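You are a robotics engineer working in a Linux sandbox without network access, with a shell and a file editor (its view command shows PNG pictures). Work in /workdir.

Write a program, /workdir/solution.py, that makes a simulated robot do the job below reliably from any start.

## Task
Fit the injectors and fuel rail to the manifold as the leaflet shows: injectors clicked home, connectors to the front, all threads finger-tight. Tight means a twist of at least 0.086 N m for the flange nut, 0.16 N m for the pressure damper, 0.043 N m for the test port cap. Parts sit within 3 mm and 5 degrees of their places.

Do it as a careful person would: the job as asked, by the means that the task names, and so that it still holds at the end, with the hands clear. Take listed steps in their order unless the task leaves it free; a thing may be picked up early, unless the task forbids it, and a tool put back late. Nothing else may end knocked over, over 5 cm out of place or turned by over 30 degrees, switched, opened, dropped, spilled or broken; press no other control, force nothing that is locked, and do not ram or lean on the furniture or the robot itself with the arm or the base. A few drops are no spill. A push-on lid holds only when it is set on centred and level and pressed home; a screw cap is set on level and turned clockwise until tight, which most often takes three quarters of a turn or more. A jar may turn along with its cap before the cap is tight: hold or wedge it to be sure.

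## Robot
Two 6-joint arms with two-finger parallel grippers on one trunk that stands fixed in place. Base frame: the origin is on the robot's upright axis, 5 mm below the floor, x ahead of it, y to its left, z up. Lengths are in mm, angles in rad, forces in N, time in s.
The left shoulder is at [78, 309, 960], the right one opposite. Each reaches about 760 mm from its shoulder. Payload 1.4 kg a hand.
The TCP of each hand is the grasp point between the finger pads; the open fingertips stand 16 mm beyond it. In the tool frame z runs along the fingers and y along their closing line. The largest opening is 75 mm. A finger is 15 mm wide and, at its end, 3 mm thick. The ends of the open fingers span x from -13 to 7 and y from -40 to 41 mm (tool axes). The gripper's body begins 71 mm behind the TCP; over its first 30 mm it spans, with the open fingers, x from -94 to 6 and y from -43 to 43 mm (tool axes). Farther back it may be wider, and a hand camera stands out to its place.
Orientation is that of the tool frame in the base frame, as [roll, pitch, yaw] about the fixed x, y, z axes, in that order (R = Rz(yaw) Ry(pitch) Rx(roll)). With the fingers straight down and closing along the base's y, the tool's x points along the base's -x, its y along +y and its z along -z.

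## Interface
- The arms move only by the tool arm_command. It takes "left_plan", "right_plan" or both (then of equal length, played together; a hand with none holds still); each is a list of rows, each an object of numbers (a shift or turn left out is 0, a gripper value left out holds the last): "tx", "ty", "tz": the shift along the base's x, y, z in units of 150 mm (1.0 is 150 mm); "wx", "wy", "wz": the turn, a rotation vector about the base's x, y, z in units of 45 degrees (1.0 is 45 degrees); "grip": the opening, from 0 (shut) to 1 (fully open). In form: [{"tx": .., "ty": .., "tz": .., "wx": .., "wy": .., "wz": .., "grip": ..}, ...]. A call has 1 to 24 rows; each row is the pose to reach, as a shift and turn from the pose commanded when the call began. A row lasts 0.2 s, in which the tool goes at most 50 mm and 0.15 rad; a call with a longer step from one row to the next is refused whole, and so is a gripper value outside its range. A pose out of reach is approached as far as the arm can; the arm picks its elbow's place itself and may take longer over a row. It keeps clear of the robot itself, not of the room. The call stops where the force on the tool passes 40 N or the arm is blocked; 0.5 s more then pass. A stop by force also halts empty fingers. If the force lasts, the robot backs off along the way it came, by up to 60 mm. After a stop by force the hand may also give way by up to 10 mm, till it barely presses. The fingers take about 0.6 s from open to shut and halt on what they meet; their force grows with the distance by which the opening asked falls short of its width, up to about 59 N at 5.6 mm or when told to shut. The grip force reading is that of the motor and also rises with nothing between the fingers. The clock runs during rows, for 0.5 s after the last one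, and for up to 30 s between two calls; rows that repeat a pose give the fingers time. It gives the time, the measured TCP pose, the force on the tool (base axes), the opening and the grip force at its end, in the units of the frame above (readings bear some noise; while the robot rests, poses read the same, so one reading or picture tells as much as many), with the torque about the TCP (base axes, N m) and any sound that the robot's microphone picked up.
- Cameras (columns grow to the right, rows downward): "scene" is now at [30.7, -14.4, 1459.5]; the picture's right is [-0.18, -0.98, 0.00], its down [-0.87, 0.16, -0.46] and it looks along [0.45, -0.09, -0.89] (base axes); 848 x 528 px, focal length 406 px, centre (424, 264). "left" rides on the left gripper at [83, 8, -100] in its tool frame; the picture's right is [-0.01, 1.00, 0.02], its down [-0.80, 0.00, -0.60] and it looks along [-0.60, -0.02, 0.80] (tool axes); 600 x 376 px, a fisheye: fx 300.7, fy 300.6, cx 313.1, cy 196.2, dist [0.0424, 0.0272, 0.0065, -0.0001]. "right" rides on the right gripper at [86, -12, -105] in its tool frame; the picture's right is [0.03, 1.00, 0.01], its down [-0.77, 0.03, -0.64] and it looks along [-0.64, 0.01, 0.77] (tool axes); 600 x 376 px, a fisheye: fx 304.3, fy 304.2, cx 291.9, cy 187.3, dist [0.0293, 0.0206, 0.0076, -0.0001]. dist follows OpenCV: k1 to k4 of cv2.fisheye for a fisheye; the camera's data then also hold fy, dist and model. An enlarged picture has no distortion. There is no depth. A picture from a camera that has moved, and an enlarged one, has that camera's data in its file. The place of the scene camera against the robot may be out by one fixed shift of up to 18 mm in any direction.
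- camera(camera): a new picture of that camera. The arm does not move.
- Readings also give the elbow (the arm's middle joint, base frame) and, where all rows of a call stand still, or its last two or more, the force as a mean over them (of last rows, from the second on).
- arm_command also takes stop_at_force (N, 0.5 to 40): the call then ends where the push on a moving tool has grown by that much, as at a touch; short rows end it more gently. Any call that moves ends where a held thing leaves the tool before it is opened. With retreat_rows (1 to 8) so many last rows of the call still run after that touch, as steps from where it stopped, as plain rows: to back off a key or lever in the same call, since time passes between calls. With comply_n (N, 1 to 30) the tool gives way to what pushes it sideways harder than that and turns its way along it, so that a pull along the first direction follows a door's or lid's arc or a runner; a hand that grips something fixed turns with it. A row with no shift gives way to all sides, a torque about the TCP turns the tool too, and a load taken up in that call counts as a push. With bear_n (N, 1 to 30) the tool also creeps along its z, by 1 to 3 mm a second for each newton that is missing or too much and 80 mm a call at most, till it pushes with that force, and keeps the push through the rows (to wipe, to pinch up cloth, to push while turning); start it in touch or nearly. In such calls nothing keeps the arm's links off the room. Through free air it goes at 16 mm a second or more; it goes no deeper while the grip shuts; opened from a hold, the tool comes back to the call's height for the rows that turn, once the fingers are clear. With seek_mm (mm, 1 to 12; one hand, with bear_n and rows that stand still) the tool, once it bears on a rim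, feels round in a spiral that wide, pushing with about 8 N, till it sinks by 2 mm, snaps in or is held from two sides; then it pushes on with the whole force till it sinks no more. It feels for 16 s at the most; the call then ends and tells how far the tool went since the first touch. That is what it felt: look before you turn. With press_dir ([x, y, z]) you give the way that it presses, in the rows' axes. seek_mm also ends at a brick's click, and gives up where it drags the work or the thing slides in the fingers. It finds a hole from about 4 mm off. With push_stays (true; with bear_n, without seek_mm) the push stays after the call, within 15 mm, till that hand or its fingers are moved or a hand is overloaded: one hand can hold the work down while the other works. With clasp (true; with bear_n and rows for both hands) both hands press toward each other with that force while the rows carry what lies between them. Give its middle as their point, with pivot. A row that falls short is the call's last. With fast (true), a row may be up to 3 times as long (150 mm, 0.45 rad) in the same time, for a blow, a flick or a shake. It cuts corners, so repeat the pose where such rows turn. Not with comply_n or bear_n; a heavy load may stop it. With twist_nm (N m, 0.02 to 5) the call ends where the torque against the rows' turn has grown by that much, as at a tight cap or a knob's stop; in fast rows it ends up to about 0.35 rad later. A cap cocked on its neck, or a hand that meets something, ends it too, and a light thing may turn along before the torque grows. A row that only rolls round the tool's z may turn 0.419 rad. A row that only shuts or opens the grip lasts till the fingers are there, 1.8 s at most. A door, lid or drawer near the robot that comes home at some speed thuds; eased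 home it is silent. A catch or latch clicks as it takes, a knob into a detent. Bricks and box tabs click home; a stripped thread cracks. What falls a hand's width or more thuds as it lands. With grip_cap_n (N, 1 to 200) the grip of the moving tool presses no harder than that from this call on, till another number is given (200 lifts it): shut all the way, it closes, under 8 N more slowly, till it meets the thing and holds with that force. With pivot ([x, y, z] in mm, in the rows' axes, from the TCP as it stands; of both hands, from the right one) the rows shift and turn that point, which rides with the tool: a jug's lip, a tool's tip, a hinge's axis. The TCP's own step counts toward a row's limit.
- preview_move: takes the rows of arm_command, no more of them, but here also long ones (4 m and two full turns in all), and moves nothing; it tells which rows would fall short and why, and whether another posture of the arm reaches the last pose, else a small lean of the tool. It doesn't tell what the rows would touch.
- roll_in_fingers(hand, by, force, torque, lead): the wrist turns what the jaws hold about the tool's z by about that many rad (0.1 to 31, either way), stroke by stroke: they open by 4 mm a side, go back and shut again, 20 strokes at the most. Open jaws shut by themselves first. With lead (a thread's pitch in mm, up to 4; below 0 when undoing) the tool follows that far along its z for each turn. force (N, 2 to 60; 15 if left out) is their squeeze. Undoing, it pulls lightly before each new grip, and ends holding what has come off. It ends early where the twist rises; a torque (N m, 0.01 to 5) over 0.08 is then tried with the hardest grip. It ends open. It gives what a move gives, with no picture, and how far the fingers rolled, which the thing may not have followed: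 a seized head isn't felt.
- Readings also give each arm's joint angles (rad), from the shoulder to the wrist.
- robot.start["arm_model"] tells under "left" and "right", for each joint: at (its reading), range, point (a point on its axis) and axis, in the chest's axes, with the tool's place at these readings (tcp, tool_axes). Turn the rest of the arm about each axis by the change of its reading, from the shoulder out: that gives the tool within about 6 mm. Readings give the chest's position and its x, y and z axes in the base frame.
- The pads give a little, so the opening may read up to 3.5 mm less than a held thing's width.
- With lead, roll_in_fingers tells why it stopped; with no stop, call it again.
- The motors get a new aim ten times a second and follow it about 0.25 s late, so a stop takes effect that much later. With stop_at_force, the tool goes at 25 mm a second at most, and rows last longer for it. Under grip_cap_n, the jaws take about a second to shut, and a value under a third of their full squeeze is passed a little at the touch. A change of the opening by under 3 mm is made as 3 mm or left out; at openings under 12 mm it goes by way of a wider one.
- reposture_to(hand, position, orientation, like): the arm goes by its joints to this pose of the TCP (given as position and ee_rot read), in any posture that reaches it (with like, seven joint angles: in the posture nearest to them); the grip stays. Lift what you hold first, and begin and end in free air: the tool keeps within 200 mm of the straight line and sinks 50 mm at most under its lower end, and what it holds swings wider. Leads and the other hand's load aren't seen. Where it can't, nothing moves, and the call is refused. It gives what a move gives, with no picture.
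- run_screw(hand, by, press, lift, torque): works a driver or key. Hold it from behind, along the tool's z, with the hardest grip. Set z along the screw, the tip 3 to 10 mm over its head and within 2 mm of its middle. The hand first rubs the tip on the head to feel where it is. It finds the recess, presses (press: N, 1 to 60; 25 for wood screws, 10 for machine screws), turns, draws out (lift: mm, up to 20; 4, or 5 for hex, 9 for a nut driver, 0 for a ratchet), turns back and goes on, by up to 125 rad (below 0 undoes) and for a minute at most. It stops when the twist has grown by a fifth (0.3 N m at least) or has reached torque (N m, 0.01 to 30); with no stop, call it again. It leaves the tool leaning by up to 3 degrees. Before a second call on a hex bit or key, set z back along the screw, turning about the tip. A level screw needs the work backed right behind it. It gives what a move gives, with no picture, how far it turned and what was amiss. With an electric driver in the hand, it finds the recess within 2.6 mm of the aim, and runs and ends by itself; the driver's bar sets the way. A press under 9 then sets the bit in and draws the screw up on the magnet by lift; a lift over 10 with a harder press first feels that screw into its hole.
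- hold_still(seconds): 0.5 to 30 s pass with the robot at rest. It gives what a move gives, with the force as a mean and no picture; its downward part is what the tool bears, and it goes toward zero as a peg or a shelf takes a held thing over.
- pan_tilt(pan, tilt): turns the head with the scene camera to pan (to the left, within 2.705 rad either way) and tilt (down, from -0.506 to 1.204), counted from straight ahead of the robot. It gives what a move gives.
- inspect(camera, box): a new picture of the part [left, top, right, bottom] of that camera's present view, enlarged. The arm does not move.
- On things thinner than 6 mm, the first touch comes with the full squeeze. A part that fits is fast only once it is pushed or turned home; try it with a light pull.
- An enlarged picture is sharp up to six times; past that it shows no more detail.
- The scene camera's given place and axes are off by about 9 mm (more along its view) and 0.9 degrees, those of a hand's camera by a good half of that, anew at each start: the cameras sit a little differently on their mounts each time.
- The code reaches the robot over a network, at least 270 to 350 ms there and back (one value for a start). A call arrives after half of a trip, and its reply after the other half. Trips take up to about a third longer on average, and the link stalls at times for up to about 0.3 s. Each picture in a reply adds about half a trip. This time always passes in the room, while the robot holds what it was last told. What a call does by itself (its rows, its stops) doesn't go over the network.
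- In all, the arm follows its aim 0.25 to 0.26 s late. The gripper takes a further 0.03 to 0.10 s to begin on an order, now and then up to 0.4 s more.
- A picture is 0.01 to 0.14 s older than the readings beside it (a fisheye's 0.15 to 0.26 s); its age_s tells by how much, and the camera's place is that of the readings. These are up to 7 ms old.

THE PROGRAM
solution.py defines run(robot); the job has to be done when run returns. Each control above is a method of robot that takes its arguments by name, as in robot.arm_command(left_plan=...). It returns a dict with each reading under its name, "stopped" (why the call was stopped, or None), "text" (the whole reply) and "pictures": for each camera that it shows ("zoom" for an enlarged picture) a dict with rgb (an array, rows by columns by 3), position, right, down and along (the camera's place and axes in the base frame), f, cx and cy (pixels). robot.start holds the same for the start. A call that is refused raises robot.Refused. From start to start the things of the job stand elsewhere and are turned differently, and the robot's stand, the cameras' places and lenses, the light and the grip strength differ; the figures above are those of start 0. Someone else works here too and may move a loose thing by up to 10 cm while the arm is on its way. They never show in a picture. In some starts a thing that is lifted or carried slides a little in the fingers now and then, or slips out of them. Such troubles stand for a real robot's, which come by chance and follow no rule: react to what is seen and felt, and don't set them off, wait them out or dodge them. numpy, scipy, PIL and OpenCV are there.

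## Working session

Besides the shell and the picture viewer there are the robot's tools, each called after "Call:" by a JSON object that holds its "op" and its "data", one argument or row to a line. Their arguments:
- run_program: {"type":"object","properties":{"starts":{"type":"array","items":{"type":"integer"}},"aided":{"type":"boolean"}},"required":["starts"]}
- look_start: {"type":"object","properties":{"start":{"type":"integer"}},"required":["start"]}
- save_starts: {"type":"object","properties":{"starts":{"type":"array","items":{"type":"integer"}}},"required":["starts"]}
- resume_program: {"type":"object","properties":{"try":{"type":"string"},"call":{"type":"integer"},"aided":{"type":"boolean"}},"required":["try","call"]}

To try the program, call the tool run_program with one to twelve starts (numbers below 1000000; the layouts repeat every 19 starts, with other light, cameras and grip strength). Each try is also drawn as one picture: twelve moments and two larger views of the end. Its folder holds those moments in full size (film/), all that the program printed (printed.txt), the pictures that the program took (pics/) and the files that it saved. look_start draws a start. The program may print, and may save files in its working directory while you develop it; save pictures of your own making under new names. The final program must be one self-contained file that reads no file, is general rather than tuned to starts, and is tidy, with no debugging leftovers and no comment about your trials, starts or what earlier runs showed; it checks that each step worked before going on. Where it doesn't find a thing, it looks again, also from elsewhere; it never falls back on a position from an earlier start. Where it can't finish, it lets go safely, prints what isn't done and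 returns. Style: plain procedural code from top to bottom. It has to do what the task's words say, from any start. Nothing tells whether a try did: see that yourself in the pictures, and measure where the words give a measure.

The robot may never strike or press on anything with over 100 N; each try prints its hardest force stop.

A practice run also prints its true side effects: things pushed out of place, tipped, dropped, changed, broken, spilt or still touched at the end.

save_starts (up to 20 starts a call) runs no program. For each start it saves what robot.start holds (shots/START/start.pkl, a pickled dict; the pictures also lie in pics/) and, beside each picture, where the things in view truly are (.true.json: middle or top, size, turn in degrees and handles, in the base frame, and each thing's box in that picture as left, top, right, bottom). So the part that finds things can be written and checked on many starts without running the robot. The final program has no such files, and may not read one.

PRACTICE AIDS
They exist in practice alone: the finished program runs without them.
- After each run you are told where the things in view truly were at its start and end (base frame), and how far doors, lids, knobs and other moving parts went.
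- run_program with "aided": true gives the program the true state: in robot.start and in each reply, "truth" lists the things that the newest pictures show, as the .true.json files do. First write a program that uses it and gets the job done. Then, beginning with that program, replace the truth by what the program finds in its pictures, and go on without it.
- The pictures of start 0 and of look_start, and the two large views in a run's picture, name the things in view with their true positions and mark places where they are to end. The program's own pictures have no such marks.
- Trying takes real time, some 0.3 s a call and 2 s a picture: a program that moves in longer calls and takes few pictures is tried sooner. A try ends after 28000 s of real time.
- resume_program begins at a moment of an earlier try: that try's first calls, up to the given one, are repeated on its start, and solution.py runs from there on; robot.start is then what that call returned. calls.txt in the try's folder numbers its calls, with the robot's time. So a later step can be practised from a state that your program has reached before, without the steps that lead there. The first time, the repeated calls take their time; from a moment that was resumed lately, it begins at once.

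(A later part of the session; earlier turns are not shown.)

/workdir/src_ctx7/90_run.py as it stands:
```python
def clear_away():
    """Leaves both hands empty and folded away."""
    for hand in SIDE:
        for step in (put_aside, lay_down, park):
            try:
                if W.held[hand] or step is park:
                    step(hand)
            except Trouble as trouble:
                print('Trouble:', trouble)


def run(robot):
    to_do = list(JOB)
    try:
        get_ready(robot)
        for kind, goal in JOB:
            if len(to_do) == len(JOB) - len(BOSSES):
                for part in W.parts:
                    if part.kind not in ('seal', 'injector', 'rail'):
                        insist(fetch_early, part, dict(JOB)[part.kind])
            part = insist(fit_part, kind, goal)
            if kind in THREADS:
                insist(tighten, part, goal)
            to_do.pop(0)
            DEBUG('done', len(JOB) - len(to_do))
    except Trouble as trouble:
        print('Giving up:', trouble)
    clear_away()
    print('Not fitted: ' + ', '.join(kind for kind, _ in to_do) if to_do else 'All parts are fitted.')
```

```bash
cd /workdir && cat src/65_find.py src/70_plan.py
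```

```text
# ---------------------------------------------------------------- finding things

# The colour of each kind and its spread: red less green, blue less green and brightness, as logarithms.
OPPONENTS = np.array([[1, -1, 0], [0, -1, 1], [1 / 3, 1 / 3, 1 / 3]])
COLOURS = {'injector': ((0.52, -0.52, 4.2), (0.13, 0.2, 0.3)), 'damper': ((0.19, -0.82, 4.5), (0.1, 0.2, 0.35)),
           'cap': ((-0.3, 0.37, 4.25), (0.2, 0.13, 0.4)), 'spacer': ((0.35, -0.32, 3.9), (0.1, 0.12, 0.28)),
           'seal': ((0.03, -0.08, 3.7), (0.08, 0.08, 0.2)), 'nut': ((0.04, -0.1, 4.4), (0.08, 0.08, 0.35))}
BENCH_EDGE = -201
PLAN = np.stack(np.meshgrid(np.arange(BENCH_EDGE + 6, 330, 3.0), np.arange(-591, 592, 3.0), [0.0], indexing='ij'), -1)[:, :, 0]


def grid_of_frames(xs, ys, yaws):
    x, y, yaw = (v.ravel() for v in np.meshgrid(xs, ys, yaws))
    return frame(np.c_[x, y, 0 * x], rz(yaw))


def means_under(pic, image, frames, points):
    """The mean of an image under the points, for each of the frames that carry them."""
    u, v = np.clip(project(pic, apply(frames, points).reshape(-1, 3)).round(), 0, np.array(image.shape[::-1]) - 1).astype(int).T
    return image[v, u].reshape(len(frames), -1).mean(1)


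def plate_guesses(pic):
    """The likeliest poses of the manifold, from its blue plate, in a picture whose pose is given in the base frame."""
    red, blue, _ = np.moveaxis(tones(pic) @ OPPONENTS.T, -1, 0)
    blueness = cv2.GaussianBlur(np.clip(4 * (blue - red - 0.1), 0, 1), (0, 0), 2.5)
    frames = raised(grid_of_frames(np.arange(200, 700, 12), np.arange(-480, 481, 16), np.arange(-64, 65, 4) * DEG), W.x[2])
    rim = [(-24, y, 7) for y in range(-180, 181, 40)] + [(x, y, 7) for x in (0, 35, 70) for y in (-184, 184)] + [(72, y, 7) for y in (-88, 0, 88)]
    around = [(-60, y, 0) for y in (-150, 0, 150)] + [(x, y, 0) for x in (-24, 70) for y in (-225, 225)] + [(15, y, 18) for y in (-110, 0, 110)]
    frames = frames[np.argsort(means_under(pic, blueness, frames, around) - means_under(pic, blueness, frames, rim))]
    for _ in range(3):
        yield frames[0]
        frames = frames[norm(frames[:, :3, 3] - frames[0, :3, 3], axis=1) > 40]


def find_manifold():
    """Finds the bench frame with the scene camera, which turns about if it has to."""
    for pan in (None, -0.6, 0.6):
        if pan is not None:
            command('pan_tilt', pan=pan, tilt=1.0)
        W.lenses['scene'] = snap('scene')
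        W.head = stated_pose(W.lenses['scene'])
        for guess in plate_guesses({**W.lenses['scene'], 'T': W.head}):
            W.x[:4] = *guess[:3, 3], heading(guess[:3, 0])
            if learn(lambda x: eye('scene', x), MANIFOLD, snap('scene', np.array([10, 30, 30.0]), 340), MIDDLE, arm_solids(), 0.4):
                return
    raise Trouble('the manifold is not to be seen')


def find_leaflet(pic):
    """The pose of the leaflet, from its white margin against the bench."""
    white = tones(pic).min(2)
    sheet = frame(UP * 4, ry(-np.pi / 3))
    T = frame((240, 0, 0))
    for x, y, yaw, insets in ((8, 14, 2.5, (5, 13)), (1.5, 2, 0.5, (3, 7))):
        frames = T @ grid_of_frames(np.arange(-14, 15) * x, np.arange(-16, 17) * y, np.arange(-9, 10) * yaw * DEG)
        margin, beyond = ([p for d in np.multiply(insets, side) for p in [(d, y, 0) for y in np.linspace(-190, 190, 8)]
                           + [(x, s * (210 - d), 0) for x in (20, 60, 100, 140) for s in (-1, 1)]] for side in (1, -1))
        T = frames[np.argmax(means_under(pic, white, frames @ sheet, margin) - means_under(pic, white, frames @ sheet, beyond))]
    return T


def arm_solids():
    """Rough solids around both arms."""
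    cube = np.array([(x, y, z) for x in (-1, 1) for y in (-1, 1) for z in (-1, 1)]) * 50
    solids = []
    for hand in SIDE:
        chain = [shoulder(hand) - UP * 60, shoulder(hand), W.reading[hand + '_elbow'], *apply(read_pose(hand), [(-44, 0, -220), (-20, 0, -30)])]
        solids += [hull(apply(inv(bench()), np.r_[a + cube, b + cube])) for a, b in zip(chain, chain[1:])]
    return solids


def body_points(kind, T):
    radius, height = SIZES[kind]
    a = np.arange(40) * 2.4
    return apply(T, np.c_[0.7 * radius * np.cos(a), 0.7 * radius * np.sin(a), np.linspace(0.15, 0.95, 40) * height])


def rests(kind, fallen):
    """The ways that a part can stand and, if it may have fallen, lie: its axes, and the spread of its turns about them."""
    lean, spin = (4, 16) if kind == 'injector' else (0.3, SPIN[kind])
    ways = [(rz(yaw * DEG), (lean, lean, spin)) for yaw in {'injector': range(0, 360, 60), 'nut': (0, 30)}.get(kind, [0])]
    if fallen or kind == 'injector':
        tilts = {'nut': [106], 'damper': [76, 101]}.get(kind, [90])
        rolls = (83, 150, 210, 277) if kind == 'injector' else [30]
        ways += [(rz(k * np.pi / 6) @ ry(tilt * DEG) @ rz(roll * DEG), (7, 7, spin)) for k in range(12) for tilt in tilts for roll in rolls]
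        ways += [(rx(np.pi), (0.3, 0.3, spin))] * (kind in ('nut', 'cap', 'damper'))
    return ways


def spots(kind, pic, solids):
    """Points over the bench where a picture has a kind's colour and edges that run all ways, the best first."""
    radius, height = SIZES[kind]
    P = PLAN + UP * min(0.8 * height, 30)
    uv = project(pic, P.reshape(-1, 3)).reshape(*P.shape[:2], 2)
    seen = shows(pic, P.reshape(-1, 3), solids).reshape(P.shape[:2])
    like = np.exp(-0.5 * (((lookup(tones(pic), uv) @ OPPONENTS.T - COLOURS[kind][0]) / COLOURS[kind][1]) ** 2).sum(-1))
    edges = lookup(cv2.GaussianBlur(np.maximum(np.dstack(edge_maps(pic, 1)[::2]) - 0.02, 0), (0, 0), 3), uv)
    near = cv2.GaussianBlur(np.dstack([seen, like, edges]) * seen[..., None], (0, 0), radius / 4)
    score = np.sqrt(near[..., 1] * near[..., 2:].min(-1) / (near[..., 0] + 0.05))
    peaks = (score >= cv2.dilate(score, np.ones((11, 11)))) & (score > 0.045)
    return P[peaks][np.argsort(-score[peaks])][:5]


def identify(kind, pic, spot, solids, fallen):
    """The best fit of a part of a kind in line with a spot, with its score and the share of the part that is in view."""
    shape, (radius, height), eye = SHAPES[kind], SIZES[kind], pic['T'][:3, 3]
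    fits = []
    for R, turns in rests(kind, fallen):
        middle = R @ UP * 0.58 * height
        level = middle[2] - (shape['edges'][:, 0] @ R[2]).min()
        point = spot + (eye - spot) * (level - spot[2]) / (eye[2] - spot[2])
        prior = loose((radius / 2, radius / 2, 0.7), 0) + loose(0, turns, R)
        fits.append((search(shape, frame(point - middle, R), [pic], prior, point, solids, 1), prior, point))
    fits.sort(key=lambda entry: -entry[0].quality * entry[0].count ** 0.3)
    fit = max((search(shape, fit.T, [pic], prior * 0.7, point, solids, 2) for fit, prior, point in fits[:3]), key=lambda fit: fit.quality * fit.count ** 0.3)
    P = body_points(kind, fit.T)
    seen = shows(pic, P, solids)
    fit.kind, fit.share, fit.score, fit.middle = kind, seen.mean(), 0, P.mean(0)
    coloured = P[16:26][seen[16:26]] if kind == 'injector' else P[seen]
    bolt = kind == 'nut' and norm(RACK_BOLTS - fit.middle[:2], axis=1).min() < 12
    if len(coloured) and fit.count > 15 and vacant(fit.middle) and not bolt:
        colour = OPPONENTS @ np.median(lookup(tones(pic), project(pic, coloured)[None])[0], axis=0)
        fit.score = fit.quality - 0.01 * (((colour - COLOURS[kind][0]) / COLOURS[kind][1]) ** 2).sum()
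    DEBUG('identify', fit, pic)
    return fit


def vacant(point):
    """Whether a loose part could have its middle at a point."""
    return point[0] > BENCH_EDGE and all((planes @ np.r_[point, 1]).max() > 4 for planes, _, _ in scenery() + STAND)


def missing(kind=None):
    return [part for part in W.parts if part.T is None and kind in (None, part.kind) and all(part is not held for held in W.held.values())]


def search_holders(pic, own):
    """Places the missing parts that stand in the rack or on the rail's stand; own are the robot's solids, which hide things."""
    for kind, place in [('rail', RAIL_STAND)] + [('injector', (x, y, 5)) for x, y in RACK_HOLES]:
        if missing(kind) and all(part.T is None or norm(part.T[:3, 3] - place) > 10 for part in W.parts):
            fit = fit_kind(kind, frame(place), pic, loose((2, 2, 0.7), (1, 1, SPIN[kind])), place + UP * 12, own + scenery(), 2)
            if fit.quality > 0.42 and fit.count > 100:
                missing(kind)[0].T = fit.T


def search_picture(pic, own, fallen):
    """Places the missing parts that a picture plainly shows, and gives the fits that need a closer look."""
    leads = []
    for kind in COLOURS:
        for spot in spots(kind, pic, own + scenery()) if missing(kind) else []:
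            if missing(kind) and vacant(spot):
                fit = identify(kind, pic, spot, own + scenery(), fallen)
                if fit.score > 0.46 and fit.share > 0.7 and fit.T[2, 2] > 0.99 and kind != 'injector':
                    missing(kind)[0].T = fit.T
                elif fit.score > 0.34:
                    leads.append(fit)
    return leads


def next_patch(cells, near):
    """The cells to look at next: a picture's worth, from the one closest to the point near."""
    first = cells[norm(cells - near, axis=1).argmin()]
    middle = cells[norm(cells - first, axis=1) < 190].mean(0)
    return first, cells[norm(cells - middle, axis=1) < max(140, norm(first - middle) + 1)]


def look_closely(part, T, fallen):
    """Has a close look at where a missing part may be, and places it if it is there."""
    hand, middle = face(body_points(part.kind, T)), body_points(part.kind, T).mean(0)
    if hand:
        fit = identify(part.kind, snap(hand, middle, 70 + SIZES[part.kind][1]), middle, own_hand(hand) + scenery(), fallen)
        if fit.score > 0.36 and fit.share > 0.4:
            part.T = fit.T


def survey(near, fallen=False):
    """Looks for the missing parts, from near a point outward: with the scene camera, then with the hands' where that does not see."""
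    for hand in SIDE:
        park(hand)
    for point in ((-100, 20, 30), (20, 245, 40)):
        if missing('rail') or missing('injector'):
            search_holders(snap('scene', np.array(point), 260), arm_solids())
    cells = PLAN[3::8, ::8].reshape(-1, 3) + UP * 8
    reached = np.min([norm((apply(bench(), cells) - shoulder(hand))[:, :2], axis=1) for hand in SIDE], axis=0) < 750
    cells = cells[reached & (clearance(np.zeros((1, 4)), frame(cells), FIXED) > 6)]
    in_view = shows({**W.lenses['scene'], 'T': eye('scene')}, cells, arm_solids() + scenery(), 12)
    leads = []
    for by_hand, cells in ((False, cells[in_view]), (True, cells[~in_view]), (True, cells[in_view])):
        for _ in range(16):
            while by_hand and leads:
                lead = leads.pop(np.argmax([lead.score for lead in leads]))
                if missing(lead.kind) and vacant(lead.middle):
                    look_closely(missing(lead.kind)[0], lead.T, fallen)
            if not missing() or not len(cells):
                break
            first, patch = next_patch(cells, near)
            camera = face(patch) if by_hand else 'scene'
            cells = cells[norm(cells - first, axis=1) > 40]
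            if camera:
                pic, own = snap(camera, patch.mean(0), 300), own_hand(camera) if by_hand else arm_solids()
                leads += search_picture(pic, own, fallen)
                cells = cells[~shows(pic, cells, own + scenery(), 20)]


# ---------------------------------------------------------------- choosing grips

AZIMUTHS = np.arange(36) * 10 * DEG
TILTS = np.r_[-44:-30:6, -24:16:8, 16:65:4] * DEG
TOOL_AXES = rz(AZIMUTHS) @ ry(-TILTS)[:, None] @ DOWN
# The holds of each kind: how far up the part the fingertips end, how far from the fingers' flat edge its axis runs,
# the opening to come with, and what the hold costs.
HOLDS = {'seal': [(5, 4.5, 33, 0), (6, 4, 28, 0.4)],
         'injector': [(55.5, 4.5, 27, 0), (55.5, 4.5, 21, 0.3)],
         'spacer': [(11, 4.5, 30, 0), (16, 4, 25, 0.4)],
         'nut': [(3.6, 4.5, 27, 0), (3.6, 4, 23, 0.4)],
         'cap': [(5.5, 4.5, 26, 0), (8, 4, 21, 0.4)],
         'damper': [(17, 4.5, 51, 0), (25, 4, 44, 0.6)],
         'rail': [(18, 4.5 + y, 36, (y / 40) ** 2) for y in range(-50, 51, 10)]}
GRIPPED = {'seal': (14, 23), 'injector': (10.5, 14.7), 'spacer': (16.3, 19.5), 'nut': (11, 15.2), 'cap': (12.5, 15.5), 'damper': (32.5, 40),
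           'rail': (20, 23.5)}  # the openings at which a part is properly held
FORCES = {'seal': 45, 'injector': 200, 'spacer': 40, 'nut': 40, 'cap': 40, 'damper': 200, 'rail': 200}
# What an azimuth costs: a nut is best held by its flats, an injector with its connector toward the camera, the rail only across.
BY_AZIMUTH = {'nut': np.resize([0, 0.5, 1.5, 2.5, 1.5, 0.5], 36), 'injector': np.clip(0.3 + np.cos(AZIMUTHS), 0, 1),
              'rail': np.where(np.arange(36) % 18 == 9, 0, np.inf)}
HOVER = {'seal': 8, 'injector': 23, 'spacer': 45, 'rail': 20, 'nut': 14, 'cap': 13, 'damper': 14}  # how far over its place a part is lined up
THREADS = {'nut': (1.25, 0.15), 'cap': (1.0, 0.11), 'damper': (1.5, 0.22)}  # pitch, and the twist that tells of the seat
# Where along its axis a part can be pinched, and its radius there.
WAISTS = {'seal': [(3, 11), (9, 11)], 'injector': [(27, 10.6), (60, 7)], 'spacer': [(3, 9.4), (12.5, 9.4), (22, 9.4)], 'nut': [(1.5, 8.6), (8, 7.4)],
          'cap': [(3, 7.4), (13, 7.4)], 'damper': [(5, 11.9), (22, 19.6), (32, 19)], 'rail': []}
OPEN_BENCH = grid_of_frames((-150, -100, -50, 5, 60), np.arange(-440, 441, 40), [0])


def grips(kind):
    """The tool's frames in a part's frame, by hold, tilt and azimuth."""
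    frames = np.array([frame(-TOOL_AXES @ (7 - edge, 0, PAD[2]), TOOL_AXES) for _, edge, _, _ in HOLDS[kind]])
    frames[..., 2, 3] += np.array(HOLDS[kind])[:, :1, None] - apply(frames, [(7, 0, 16), (-3, 0, 16)])[..., 2].min(-1)
    return frames


def pose_costs(T, kind, width, things, lift, least=-1.5):
    """For each hand, the cost of the poses T, which it comes to from above and lifts straight up from, with at least so much room."""
    ways = [(T, width), (raised(T, lift), width), (withdrawn(T, 14), width), (withdrawn(T, 35), width), (T, min(width, GRIPPED[kind][0] + 2))]
    lean, tilt = np.arcsin(np.clip(T[..., 2, 1], -1, 1)), np.arccos(np.clip(-T[..., 2, 2], -1, 1))
    cost = np.array([np.max([strain(hand, way) for way, _ in ways[:4]], axis=0) + (0 if hand in W.hands else np.inf) for hand in SIDE])
    cost += np.where(abs(lean) < 0.5, 8 * lean ** 2 + tilt ** 2 + (tilt > 0.93), np.inf)
    for way, opened in ways if things is not None else []:
        reached, room = (cost < np.inf).any(0), np.zeros(cost.shape)
        room[:, reached] = clearance(hand_points(opened), way[reached], things)
        for k, hand in enumerate(SIDE):
            room[k, reached] = np.minimum(room[k, reached], clearance(WRIST, wrist_frame(hand, way[reached]), things))
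        cost += np.where(room > least, np.maximum(0, 1 - room / 4) ** 2 / 2 + np.maximum(0, -room), np.inf)
    return cost


def grip_costs(kind, T, things, lift=25):
    """The costs of holding a part at T among things, by hand, hold, tilt and azimuth."""
    extra = BY_AZIMUTH.get(kind, np.zeros(36))
    cost = np.zeros((2, len(HOLDS[kind])) + TOOL_AXES.shape[:2]) + extra
    for k, (G, (_, _, width, price)) in enumerate(zip(grips(kind), HOLDS[kind])):
        cost[:, k][..., extra < np.inf] += pose_costs(T @ G[:, extra < np.inf], kind, width, things, lift) + price
    return cost


def stroke_costs(kind, seat, things):
    """The costs of clockwise strokes of a third and of half a turn, by the grip that they begin with."""
    cost = grip_costs(kind, seat, things, 22) - BY_AZIMUTH.get(kind, 0)
    return np.array([np.max([np.roll(cost, k, -1) for k in range(steps + 1)], axis=0) + 18 / steps - 1 for steps in (12, 18)])


def goal_costs(kind, goal, things):
    """The costs of the grips with which a part is fitted."""
    return stroke_costs(kind, goal, things).min(0) if kind in THREADS else grip_costs(kind, goal, things, max(22, HOVER[kind] + 10))


def best_carry(part, source, target, place, onward):
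    """The cheapest grip that suits both ends of a carry; onward is the further cost of each turn about its axis that the part may arrive with."""
    total = np.array([source + np.roll(target, -turn, -1) + onward[turn] for turn in range(36)])
    turn, hand, hold, tilt, azimuth = np.unravel_index(total.argmin(), total.shape)
    return SimpleNamespace(part=part, cost=total.min(), hand=list(SIDE)[hand], grip=grips(part.kind)[hold, tilt, azimuth],
                           width=HOLDS[part.kind][hold][2], place=place @ frame(R=rz(AZIMUTHS[turn])), final=False, pinch=False, nudged=None)


def resting_places(part, things):
    """Where a part can be put down, to be taken again with another grip."""
    if part.kind == 'rail':
        return [frame(RAIL_STAND)]
    if part.kind == 'injector':
        places = [(x, y, 5) for x, y in RACK_HOLES] + [(0, y, INJECTOR_HOME + 1) for y in BOSSES]
        others = [other.T[:3, 3] for other in W.parts if other.kind == 'injector' and other is not part and other.T is not None]
        return [frame(place) for place in places if all(norm(other - place) > 20 for other in others)]
    return list(OPEN_BENCH[room_beside(part.kind, OPEN_BENCH, things) > 18])


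def room_beside(kind, T, things):
    """The room between things and a part on the bench, at each of the poses T."""
    posts = np.array(POSTS[kind])[:, :4]
    return clearance(posts, frame(UP * 60, np.diag([1, 1, 0])) @ T, things + (0, 0, 0, 0, 0, 60))


def free_turns(kind, place, things):
    """No cost for each turn about its axis with which a part has room at a place, an infinite one for the others."""
    if kind != 'injector':
        return np.where((AZIMUTHS == 0) | (kind != 'rail'), 0, np.inf)
    return np.where(clearance(np.array([(22, 0, 47, 9.0)]), place @ frame(R=rz(AZIMUTHS)), things) > 2, 0, np.inf)


def shunning(part, T):
    """The further cost of the poses T for being like those in which a part has been tried in vain."""
    return sum(2 * (np.einsum('...ij,ij', T[..., :3, :3], tried[:3, :3]) > 2.8) for tried in part.shunned)


def plan_carry(part, goal, target, straight=True):
    """The first carry of the cheapest way of a part to its goal, where its grips cost target: straight there, or by a resting place."""
    kind, things = part.kind, obstacles([part])
    source = grip_costs(kind, part.T, things)
    cramped = on_bench(part) and source.min() > grip_costs(kind, part.T, things[:0]).min() + 2
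    source += shunning(part, part.T @ grips(kind))
    arrival = np.where(straight & ((AZIMUTHS == 0) | (kind not in ('injector', 'rail'))), 0, np.inf)
    best = best_carry(part, source, target, goal, arrival)
    best.final = True
    ending = target if kind == 'injector' else target.min(-1, keepdims=True)

    def by_way_of(place, among):
        there = grip_costs(kind, place, among)
        onward = np.array([(np.roll(there, -turn, -1) + ending).min() for turn in range(36)])
        return best_carry(part, source, there, place, np.minimum(onward, 12) + 1.5 + free_turns(kind, place, things))

    if best.cost > source.min() + target.min() + 1.8:
        for least, place in sorted(((by_way_of(place, None).cost, place) for place in resting_places(part, things)), key=lambda entry: entry[0])[:14]:
            if least + 0.2 < best.cost:
                best = min(best, by_way_of(place, things), key=lambda carry: carry.cost)
    best.cramped = cramped
    return best


def best_pinch(part, things, waist, tilts):
    """The cheapest pinch of a part at a waist, with the hand's tilt in a range; the hand may lean sideways too."""
    axis, point, width = part.T[:3, 2], apply(part.T, UP * waist[0]), 2 * waist[1] + 7
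    low, high = np.array([(-np.pi, -0.49, tilts[0], 2, 3), (np.pi, 0.49, tilts[1], 6, 9)])  # azimuth, lean, tilt, and the bite from edge and tip
    X = W.random.uniform(low, high, (6000, 5))
    for scatter in (0.04, 0.02, 0.01, 0):
        T = frame(point, rz(X[:, 0]) @ rx(X[:, 1]) @ ry(-X[:, 2]) @ DOWN) @ frame(np.c_[X[:, 3] - 7, 0 * X[:, 3], X[:, 4] - 16])
        across = np.flatnonzero(abs(T[:, :3, 1] @ axis) < (1 if axis[2] > 0.9 else 0.12))[:2000]
        X, T = X[across], T[across]
        tips = apply(inv(part.T) @ T, hand_points(width)[:120, :3])
        own = np.min([(tips @ planes[:, :3].T + planes[:, 3]).max(-1).min(-1) for planes, _, _ in SHAPES[part.kind]['solids']], axis=0)
        cost = pose_costs(T, part.kind, width, things, 25, -8) + 5 / X[:, 3] + 10 / X[:, 4] + np.maximum(0, 2 - own) + shunning(part, T)
        kept = X[np.argsort(cost.min(0))[:15]]
        X = np.r_[kept, np.clip(np.repeat(kept, 30, 0) + W.random.normal(size=(450, 5)) * scatter * (3, 2, 2, 30, 40), low, high)]
    hand, k = np.unravel_index(cost.argmin(), cost.shape)
    return SimpleNamespace(part=part, cost=cost.min(), hand=list(SIDE)[hand], grip=inv(part.T) @ T[k], width=width, final=False, pinch=True, nudged=None)


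def choose_landing(carry, things):
    """Gives a pinch the place in the open where it ends, with the part rolled toward upright if that can be done."""
    part, lean = carry.part, lean_of(carry.part.T)
    leans = W.random.choice([lean] if lean < 20 or part.kind == 'injector' else [lean, 0, 12, 24, 90, 105], 1500)
    hinge = unit(np.cross(UP, np.cross((part.T @ carry.grip)[:3, 1], UP)))
    rolls = leans * DEG * W.random.choice((-1, 1), len(leans)) - np.arctan2(np.cross(UP, part.T[:3, 2]) @ hinge, part.T[2, 2])
    R = rz(W.random.choice(AZIMUTHS, len(leans))) @ Rotation.from_rotvec(np.outer(rolls * (leans != lean), hinge)).as_matrix() @ part.T[:3, :3]
    poses = grounded(part.kind, W.random.choice(OPEN_BENCH, len(leans)) @ frame(-R[:, :, 2] * SIZES[part.kind][1] / 2, R))
    cost = pose_costs(poses @ carry.grip, part.kind, carry.width, things, 25, -4)[list(SIDE).index(carry.hand)] + np.minimum(leans, 30) / 8
    cost += np.where(room_beside(part.kind, poses, things) > 18, 0, np.inf) + (leans > 20) * np.maximum(0, -poses[:, 0, 3] / 50)
    onward = leans / 9 * (leans > 30)
    for k in np.flatnonzero((abs(leans - 80) < 50) & (cost < cost.min() + 2.5))[:24]:
        onward[k] = min(onward[k], 2 + grip_costs(part.kind, poses[k], things).min())
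    carry.place, carry.cost = poses[np.argmin(cost + onward)], carry.cost + np.min(cost + onward)
    return carry


def plan_shifts(part):
    """The carries that take a part by a pinch from a cramped place, or from a pose that no proper grip suits."""
    things, waists, upward = obstacles([part]), WAISTS[part.kind], part.T[2, 2]
    return [choose_landing(best_pinch(part, things, waist, tilts), things)
            for waist in (waists[-1:] if upward > 0.9 else waists[:1] if upward < -0.9 else waists)
            for tilts in ([(-0.8, 1.1)] if upward > 0.9 or part.kind == 'injector' else [(-0.8, -0.5), (-0.5, 0.85), (0.85, 1.1)])]


def plan_nudges(part):
    """The carries of an injector whose nozzle, reaching deeper than the fingers do, is to push a part out of a corner."""
    things, middle, ways = obstacles([part]), middle_of(part) * (1, 1, 0), rz(AZIMUTHS)[:, :, 0]
    starts, ends = frame(middle + UP * 10 - ways * (SIZES[part.kind][0] + 8)), frame(40 * ways) @ part.T
    room = np.minimum(clearance(np.array([(0, 0, 3, 5), (0, 0, 30, 13.0)]), starts, things), room_beside(part.kind, ends, things))
    room = np.minimum(room, ends[:, 0, 3] - BENCH_EDGE - 40)
    pushers = [other for other in W.parts if other.kind == 'injector' and other is not part and other.T is not None and not other.home]
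    if room.max() < 0 or not pushers:
        return
    k = min(np.flatnonzero(room >= 0), key=lambda k: min(12, grip_costs(part.kind, ends[k], things).min()) - norm(ends[k, :3, 3] - MIDDLE) / 50)
    stages = starts[k], frame(43 * ways[k]) @ starts[k]
    target, turns = (np.maximum(*(costs('injector', T, things) for T in stages)) for costs in (grip_costs, free_turns))
    for pusher in pushers:
        carry = best_carry(pusher, grip_costs('injector', pusher.T, obstacles([pusher])), target, starts[k], turns + 10)
        carry.nudged, carry.push = part, 43 * ways[k]
        yield carry


def plan_next(parts, goal, straight):
    """The next carry that takes one of some parts toward a goal, or, unless it is to go there straight, into the open."""
    def cheapest(carries):
        return min(carries, key=lambda carry: carry.cost)

    there = [part for part in parts if norm(part.T[:2, 3] - goal[:2, 3]) < 25]
    target = goal_costs(parts[0].kind, goal, obstacles(parts))
    carry = first = cheapest(plan_carry(part, goal, target, straight) for part in there or parts)
    if first.cramped or carry.cost > 12:
        carry = cheapest([carry, *plan_shifts(first.part)])
    if first.cramped and carry.cost > 15:
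        carry = cheapest([carry, *plan_nudges(first.part)])
    DEBUG('carry', carry)
    if carry.cost == np.inf:
        raise Trouble(f'there is no grip for the {carry.part.kind}')
    return carry
```

```bash
cd /workdir && cat src/80_handle.py src/85_fit.py src/90_run.py
```

```text
# ---------------------------------------------------------------- handling a part

def lose(part, where, why, fallen=True):
    part.T, W.lost_at, W.fallen = None, where, fallen
    raise Trouble(f'the {part.kind} {why}')


def in_sight(hand, part, T):
    return shares_seen(hand, T[None], body_points(part.kind, part.T), scenery(at=middle_of(part)), 1)[0] > 0.45


def look_again(carry):
    """Has a fresh look at a part before it is taken. Tells whether it still stands as the carry was planned for."""
    part, hand, planned = carry.part, carry.hand, carry.part.T @ carry.grip
    if in_sight(hand, part, withdrawn(planned, 35)):
        travel(hand, withdrawn(planned, 35), carry.width)
        take_bearings(hand, middle_of(part))
    else:
        hand = face(body_points(part.kind, part.T), [hand]) or face(body_points(part.kind, part.T))
    lean = 5 if lean_of(part.T) > 4 else 0.4 if on_bench(part) else 1.5
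    if hand and not locate(hand, part, (5, 5, 0.7), lean):
        lose(part, middle_of(part), 'is no longer where it was', lean_of(part.T) > 20)
    change = gap(planned, part.T @ carry.grip)
    before, now = room_for(carry.hand, hand_points(carry.width), np.array([planned, part.T @ carry.grip]), obstacles([part]))
    return norm(change[:3]) < 7 and norm(change[3:]) < 6 * DEG and now > min(before - 1.2, 2) and strain(carry.hand, part.T @ carry.grip) < np.inf


def check_grip(hand):
    part = W.held[hand]
    if opening(hand) < part.width - 4:
        W.held[hand] = None
        lose(part, apply(tool(hand), PAD), 'is not between the fingers')


def bear(hand, force, way=0, **options):
    """Pushes down with a force, or pulls up with one below zero, after a free way of up to so many mm."""
    for _ in range(4):
        before = tool(hand)[2, 3]
        command('arm_command', **{hand + '_plan': [row(np.zeros(6))] * int(5 + way / 2.6)}, bear_n=abs(force), press_dir=[0, 0, -np.sign(force).item()], **options)
        DEBUG('tell', hand, f'bear {force} {options}')
        sunk = before - tool(hand)[2, 3]
        way -= sunk
        if way < 1 or sunk < 1 or push(hand)[2] > force - 1:
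            break
    if W.held[hand]:
        check_grip(hand)


def press(hand, force):
    """Presses straight down, harder and harder up to a force or a click, and lets up. Each joint is asked for as much more as it yields."""
    start, part = read_pose(hand), W.held[hand]
    aim = first = joints(hand)
    here, *near = apply(forward(hand, first + 1e-5 * np.eye(7, 6, -1))[0], PAD)[:, 2]
    yielding = (near - here) / 1e-5 / STIFFNESS
    for _ in range(18):
        more, moved_by = min(3, force - push(hand)[2]), gap(start, read_pose(hand))
        if more < 0.5 or norm(moved_by[:3]) > 35 or norm(moved_by[3:]) > 6 * DEG or (part and part.clicked):
            break
        before, aim = aim, np.clip(aim - more * yielding, *JOINT_RANGE.T)
        if not follow(hand, np.linspace(before, aim, 4)[1:], before):
            return
        DEBUG('tell', hand, 'press')
    follow(hand, np.linspace(aim, first, 9)[1:], aim)
    DEBUG('tell', hand, 'let up')


def tip_height(T, width):
    return apply(T, hand_points(width)[:, :3])[:, 2].min()


def feel_bench(hand):
    """Learns how high a hand is by setting its fingertips on the bench."""
    free = push(hand)[2]
    bear(hand, 4, 9)
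    error, drift, up = tip_height(tool(hand), opening(hand)) + 1.5, drift_of(hand)[:3], tool(hand)[2, :3]
    DEBUG('feel', hand, error, push(hand)[2] - free)
    if abs(error) < 6:
        W.x[drift] -= 0.7 * up * error


def take_hold(carry):
    """Goes down around a part and shuts the hand on it."""
    part, hand = carry.part, carry.hand
    T = part.T @ carry.grip
    part.shunned.append(T)
    if norm(gap(tool(hand), withdrawn(T, 35))[:3]) > 15 or abs(opening(hand) - carry.width) > 3:
        travel(hand, withdrawn(T, 35), carry.width)
        take_bearings(hand, middle_of(part))
    there = glide(hand, withdrawn(T, 12), 2) and glide(hand, T, 1)
    sunk = obstacles([part]) + (0, 0, 0, 0, 0, tip_height(T, carry.width))
    if there and part.kind in LOW and on_bench(part) and not carry.pinch and room_for(hand, hand_points(carry.width), T, sunk) > 0.5:
        feel_bench(hand)
        there = glide(hand, T, 0.8)
    if there and in_sight(hand, part, T) and locate(hand, part, (2.5, 2.5, 0.25), 1, 0.25) and norm(gap(tool(hand), part.T @ carry.grip)[:3]) > 1.5:
        there = glide(hand, frame((part.T @ carry.grip)[:3, 3], T[:3, :3]), 0.8)
    if not there:
        glide(hand, withdrawn(T, 35), 5)
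        raise Trouble(f'the hand was stopped short of the {part.kind}')
    set_jaws(hand, 0, min(FORCES[part.kind], 25 if carry.pinch else 200))
    DEBUG('tell', hand, 'shut')
    least, most = (carry.width - 14, carry.width) if carry.pinch else GRIPPED[part.kind]
    if not least < opening(hand) < most:
        set_jaws(hand, carry.width)
        glide(hand, withdrawn(T, 35), 5)
        raise Trouble(f'the fingers did not get a proper hold of the {part.kind}')
    part.in_hand = inv(tool(hand)) @ part.T
    if not carry.pinch:  # the jaws set it square and centre it
        axis = part.in_hand[:3, 2]
        part.in_hand = twist(np.r_[0, 0, 0, np.cross(axis, unit(axis * (1, 0, 1)))], PAD) @ part.in_hand
        part.in_hand[1, 3] = 0
    part.T, part.gripped, part.width, part.carry, W.held[hand] = None, part.in_hand, opening(hand), carry, part


def lift(hand, height):
    free = glide(hand, raised(tool(hand), height), 5)
    check_grip(hand)
    if not free:
        raise Trouble(f'the {W.held[hand].kind} does not come up')
    W.held[hand].clicked = False


def squared(kind, T, place):
    """A part's pose at a place; a round one keeps the turn that it has at T."""
    return place if kind in ('injector', 'rail') else frame(place[:3, 3], rz(heading(T[:3, 0])))


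def sits_at(kind, T, place, mm, degrees, over=0):
    """Whether a part at T is within so many mm and degrees of a place, or of a point up to so far over it."""
    error = gap(squared(kind, T, place), T)
    error[2] -= np.clip(error[2], 0, over)
    return norm(error[:3]) < mm and norm(error[3:]) < degrees * DEG


def line_up(hand, place):
    """Brings the held part upright over a place, by sight, coming down a little with each correction."""
    part = W.held[hand]
    for k in range(7):
        check_grip(hand)
        take_bearings(hand, place[:3, 3])
        if not locate_in_hand(hand) and part.kind != 'seal':
            raise Trouble(f'the {part.kind} sits badly in the fingers')
        wanted = raised(squared(part.kind, held_pose(hand), place), HOVER[part.kind])
        error = gap(held_pose(hand), wanted)
        DEBUG('hover', error)
        if norm(error[:2]) < 0.6 + 0.2 * k and abs(error[2]) < 8 and norm(error[3:]) < (0.35 if part.kind == 'rail' else 1.1) * (1 + k / 6) * DEG:
            return
        if not glide(hand, raised(wanted, max(0, 5 - 2.5 * k)) @ inv(part.in_hand), 0.7):
            break
    lift(hand, 15)
    raise Trouble(f'the {part.kind} could not be lined up')


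def lower(hand, place):
    """Lowers the held part to a place, and feels for the way in if it stops short. Tells whether it is down."""
    kind = W.held[hand].kind
    force = 10 if kind == 'rail' else 5
    bear(hand, force, max(0, held_pose(hand)[2, 3] - place[2, 3]))
    for short in (0, 1.2) if kind == 'seal' else (1.8,):
        if held_pose(hand)[2, 3] > place[2, 3] + short and place[2, 3] > 0:
            bear(hand, force + 1, seek_mm=3)
    return held_pose(hand)[2, 3] < place[2, 3] + (2.5 if place[2, 3] > 0 else 5)


def stroke(hand, start, seat, angle, rise=0.0, step=0.13, **options):
    """Turns a hand from the pose start about the upright through a seat. Tells whether nothing stopped it."""
    shares = np.linspace(0, 1, int(np.ceil(abs(angle) / step - 0.2)) + 1)[1:]
    return follow(hand, [joints_for(hand, twist(np.r_[0, 0, rise, 0, 0, angle] * share, seat[:3, 3]) @ start) for share in shares], **options)


def start_thread(hand, seat):
    """Sets the held part on its thread and gives it a first turn. Tells whether it holds against a light pull."""
    bear(hand, 4, max(0, held_pose(hand)[2, 3] - seat[2, 3]))
    if held_pose(hand)[2, 3] > seat[2, 3] + HOVER[W.held[hand].kind] - 5.5:
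        bear(hand, 4, seek_mm=2)
    start = tool(hand)
    stroke(hand, start, seat, -120 * DEG, bear_n=3, press_dir=[0, 0, -1])
    DEBUG('tell', hand, 'first stroke')
    before = tool(hand)
    bear(hand, -3)
    if tool(hand)[2, 3] < before[2, 3] + 2.5:
        return True
    glide(hand, raised(before, 12), 3)
    stroke(hand, tool(hand), seat, wrap(heading(start[:3, 1]) - heading(before[:3, 1])))
    return False


def set_down(hand, place, threaded=False):
    """Takes the held part to a place; one that is nearly there is only set straight."""
    part, settle = W.held[hand], start_thread if threaded else lower
    if sits_at(part.kind, held_pose(hand), place, 3, 25, HOVER[part.kind] - 3):
        straight = raised(squared(part.kind, held_pose(hand), place), held_pose(hand)[2, 3] - place[2, 3])
        if glide(hand, straight @ inv(part.in_hand), 1) and settle(hand, place):
            return
    lift(hand, 25)
    travel(hand, raised(place @ inv(part.in_hand), HOVER[part.kind] + 10))
    if part.carry.pinch:
        glide(hand, raised(place @ inv(part.in_hand), 10))
        bear(hand, 3, 14)
        return
    for _ in range(3):
        line_up(hand, place)
        if settle(hand, place):
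            return
        lift(hand, place[2, 3] + HOVER[part.kind] + 10 - held_pose(hand)[2, 3])
    raise Trouble(f'the {part.kind} does not go into its place')


def let_go(hand, place):
    """Opens a hand, draws it up and sees how the part stands."""
    part, T = W.held[hand], held_pose(hand)
    if part.kind != 'seal':
        bear(hand, 1)
    W.held[hand] = None
    set_jaws(hand, part.carry.width)
    if part.carry.pinch:
        glide(hand, raised(tool(hand), 25), 4)
        find_again(part, place)
    else:
        part.T = raised(squared(part.kind, T, place), max(0, T[2, 3] - place[2, 3]) * (place[2, 3] > 0))
        glide(hand, raised(part.T @ inv(part.in_hand), 22), 4)
        look_over(hand, part)


def find_again(part, T):
    """Looks for a part that has been left at about T, any way up."""
    part.T = None
    look_closely(part, T, True)
    if part.T is None:
        lose(part, middle_of(part, T), 'is not where it was left')


def look_over(hand, part):
    take_bearings(hand, middle_of(part))
    mm, lean = ((4, 4, 0.7), 0.4 if lean_of(part.T) < 20 else 5) if on_bench(part) else (2, 5 if part.kind == 'seal' else 2)
    if not locate(hand, part, mm, lean, 0.5):
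        lose(part, middle_of(part), 'did not stay where it was put')
    DEBUG('check', part)


def put_aside(hand):
    """Puts the held part down at a resting place near by."""
    part, things = W.held[hand], obstacles()
    place = part.carry.place
    if not part.carry.pinch:
        places = resting_places(part, things)
        poses = np.array(places)[:, None] @ frame(R=rz(AZIMUTHS))
        cost = pose_costs(poses @ inv(part.in_hand), part.kind, part.carry.width, things, HOVER[part.kind] + 10, -3)[list(SIDE).index(hand)]
        cost += [free_turns(part.kind, place, things) for place in places] + norm(poses[..., :3, 3] - tool(hand)[:3, 3], axis=-1) / 300
        cost += 3 * (norm(poses[..., :2, 3] - place[:2, 3], axis=-1) < 5)
        if cost.min() == np.inf:
            raise Trouble(f'there is nowhere to put the {part.kind}')
        place = poses[np.unravel_index(cost.argmin(), cost.shape)]
    set_down(hand, place)
    let_go(hand, place)


def nudge(carry):
    """Pushes a part out of its corner with the held injector, and puts the injector back."""
    hand, start = carry.hand, carry.place @ inv(carry.part.in_hand)
    lift(hand, 25)
    travel(hand, raised(start, 33))
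    line_up(hand, carry.place)
    if not glide(hand, start, 1):
        lift(hand, 25)
        raise Trouble(f'the injector does not get down beside the {carry.nudged.kind}')
    follow(hand, [joints_for(hand, frame(share * carry.push) @ start) for share in np.linspace(0, 1, 16)[1:]])
    DEBUG('tell', hand, 'nudged')
    carry.nudged.T = frame(carry.push) @ carry.nudged.T
    put_aside(hand)
    find_again(carry.nudged, carry.nudged.T)


def lay_down(hand):
    """Lays the held part on the open bench, whichever way up it is."""
    part, T = W.held[hand], tool(hand)
    points = carried_points(hand, opening(hand))
    poses = OPEN_BENCH[:, None] @ frame(R=rz(AZIMUTHS)) @ frame(UP * (15 + T[2, 3] - apply(T, points[:, :3])[:, 2].min()), T[:3, :3])
    cost = strain(hand, poses) - room_for(hand, points, poses, obstacles())
    travel(hand, poses[np.unravel_index(cost.argmin(), cost.shape)])
    bear(hand, 3, 25)
    set_jaws(hand, opening(hand) + 14)
    W.held[hand] = None
    glide(hand, withdrawn(tool(hand), 35), 5)
    lose(part, apply(tool(hand), PAD), 'had to be laid down')


# ---------------------------------------------------------------- the steps of the job

def bring(parts, goal, straight=True):
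    """Takes the handiest of some parts to a goal, or only out into the open, and gives the carry that did it."""
    for _ in range(8):
        carry = plan_next(parts, goal, straight)
        parts = [carry.nudged or carry.part]
        if not look_again(carry):
            continue
        take_hold(carry)
        if carry.nudged:
            nudge(carry)
            continue
        set_down(carry.hand, carry.place, carry.final and carry.part.kind in THREADS)
        carry.part.shunned = []
        if not carry.final:
            let_go(carry.hand, carry.place)
        if carry.final or not straight:
            return carry
    raise Trouble(f'the {parts[0].kind} did not get to its place')


def click_home(hand):
    press(hand, 32)
    if not W.held[hand].clicked:
        raise Trouble('the injector did not click')


def look_for(kind, goal):
    """Looks for the parts of a kind that have got lost: at their goal, if they were last near it, then all about."""
    if missing(kind) and W.fallen and norm(W.lost_at[:2] - goal[:2, 3]) < 60:
        part, hand = missing(kind)[0], face(body_points(kind, goal))
        for height in np.arange(0, HOVER[kind] - 4, 4) if hand else []:
            part.T = raised(goal, height)
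            if locate(hand, part, (1, 1, 2), 4, least=0.42):
                break
            part.T = None
    if missing(kind):
        survey(W.lost_at, W.fallen)
        W.fallen = True


def fit_part(kind, goal):
    """Fits a part of a kind, and gives it."""
    look_for(kind, goal)
    parts = [part for part in W.parts if part.kind == kind and part.T is not None and not part.home]
    if not parts:
        raise Trouble(f'no {kind} is to be found')
    carry = bring(parts, goal)
    part = carry.part
    if kind == 'injector':
        click_home(carry.hand)
    let_go(carry.hand, goal)
    if kind not in THREADS and not sits_at(kind, part.T, goal, 3, 5 if kind == 'seal' else 3.5):
        raise Trouble(f'the {kind} does not sit right')
    part.home = True
    return part


def fetch_early(part, goal):
    """Brings a part out into the open if it would be hard to take once the assembly has grown."""
    look_for(part.kind, goal)
    if part.T is not None:
        assembly = [SimpleNamespace(kind=kind, T=T) for kind, T in JOB[:[kind for kind, _ in JOB].index(part.kind)]]
        alone, now, later = (grip_costs(part.kind, part.T, things).min() for things in (None, obstacles([part]), obstacles([part], assembly)))
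        if later > min(now, alone + 2) + 0.8:
            bring([part], goal, False)


def tighten(part, seat):
    """Runs a started part down its thread, stroke by stroke, till it no longer follows the fingers."""
    kind, (pitch, limit) = part.kind, THREADS[part.kind]
    costs = stroke_costs(kind, seat, obstacles([part]))
    long, side, hold, tilt, azimuth = np.unravel_index(costs.argmin(), costs.shape)
    hand, grip, width, span = list(SIDE)[side], grips(kind)[hold, tilt, azimuth], HOLDS[kind][hold][2], (120 + 60 * long) * DEG

    def pose(angle):
        return frame((*seat[:2, 3], max(seat[2, 3], part.T[2, 3])), rz(-angle)) @ grip

    def reached():
        return span / 2 - wrap(heading(tool(hand)[:3, 1]) - heading(pose(span / 2)[:3, 1]))

    travel(hand, raised(pose(0), 20), width)
    stops = 0
    for count in range(40):
        if count % 3 == 0 or stops:
            take_bearings(hand, seat[:3, 3])
            part.T = frame((*seat[:2, 3], part.T[2, 3]), rz(heading(part.T[:3, 0])))
            if not locate(hand, part, (0.15, 0.15, 2), 0.2):
                raise Trouble(f'the {kind} is not to be seen on its thread')
            DEBUG('check', part)
        begin = wrap(AZIMUTHS[azimuth] - heading(part.T[:3, 0]) - 22 * DEG, 60 * DEG) + 22 * DEG if kind == 'nut' else 0
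        glide(hand, pose(begin), 1.2)
        set_jaws(hand, 0, FORCES[kind])
        if opening(hand) < GRIPPED[kind][0]:
            raise Trouble(f'the fingers missed the {kind}')
        begin = reached()
        stopped = not stroke(hand, pose(begin), seat, begin - span, (begin - span) * pitch / (2 * np.pi), twist_nm=limit)
        turned = reached() - begin
        DEBUG('tell', hand, f'stroke {count} from {begin / DEG:.0f} turned {turned / DEG:.0f}')
        part.T = twist(np.r_[0, 0, -turned * pitch / (2 * np.pi), 0, 0, -turned], seat[:3, 3]) @ part.T
        if stopped and part.T[2, 3] > seat[2, 3] + 2:
            stopped, limit = False, 1.15 * limit
        stops = (stops + 1 if turned < 35 * DEG else 1) if stopped else 0
        if stops >= 2:  # the wrist eases back after a stop on twist, so the last turn is made without one
            stroke(hand, tool(hand), seat, -25 * DEG, step=0.07)
            DEBUG('tell', hand, 'finish')
        set_jaws(hand, width)
        if stops >= 2:
            glide(hand, raised(tool(hand), 25), 5)
            return
        stroke(hand, pose(reached()), seat, reached())
    raise Trouble(f'the {kind} does not get tight')


def free_hands():
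    """After a trouble, puts down what the hands hold."""
    for hand in SIDE:
        try:
            if W.held[hand]:
                check_grip(hand)
                put_aside(hand)
        except Trouble as trouble:
            print('Trouble:', trouble)
            DEBUG('trouble', trouble)
        if W.held[hand]:
            lay_down(hand)
        if W.reading[hand + '_grip_force'] > 3:
            set_jaws(hand, opening(hand) + 10)


def insist(step, *arguments):
    """Does a step, anew after each trouble."""
    for _ in range(6):
        try:
            free_hands()
            return step(*arguments)
        except Trouble as trouble:
            print('Trouble:', trouble)
            DEBUG('trouble', trouble)
    raise Trouble('a step went wrong too often')


def get_ready(robot):
    """Finds the bench, learns the arms' errors and looks for the parts."""
    W.robot, W.reading, W.lenses = robot, robot.start, dict(robot.start['pictures'])
    W.head = stated_pose(W.lenses['scene'])
    W.mounts = {hand: inv(read_pose(hand)) @ stated_pose(W.lenses[hand]) for hand in SIDE}
    W.x, W.P = np.r_[450, 0, 743, np.zeros(7), ARM_MEAN, ARM_MEAN], np.diag(STATE_SPREAD ** 2)
    W.parts = [SimpleNamespace(kind=kind, T=None, home=False, clicked=False, shunned=[]) for kind, _ in JOB]
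    W.held, W.slack = dict.fromkeys(SIDE), dict.fromkeys(SIDE, 0)
    W.leaflet, W.lost_at, W.fallen, W.random = frame((240, 0, 0)), MIDDLE, False, np.random.default_rng(0)
    for hand in SIDE:
        park(hand)
    find_manifold()
    W.leaflet = find_leaflet({**W.lenses['scene'], 'T': eye('scene')})
    W.hands = [hand for hand in SIDE if calibrate(hand)]
    if not W.hands:
        raise Trouble('neither hand gets a view of the manifold')
    survey(MIDDLE)


def clear_away():
    """Leaves both hands empty and folded away."""
    for hand in SIDE:
        try:
            insist(park, hand)
        except Trouble:
            print(f'The {hand} arm could not be folded away.')


def run(robot):
    to_do = list(JOB)
    try:
        get_ready(robot)
        for kind, goal in JOB:
            if len(to_do) == len(JOB) - len(BOSSES):
                for part in W.parts:
                    if part.kind not in ('seal', 'injector', 'rail'):
                        insist(fetch_early, part, dict(JOB)[part.kind])
            part = insist(fit_part, kind, goal)
            if kind in THREADS:
                insist(tighten, part, goal)
            to_do.pop(0)
            DEBUG('done', len(JOB) - len(to_do))
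    except Trouble as trouble:
        print('Giving up:', trouble)
    clear_away()
    print('Not fitted: ' + ', '.join(kind for kind, _ in to_do) if to_do else 'All parts are fitted.')
```

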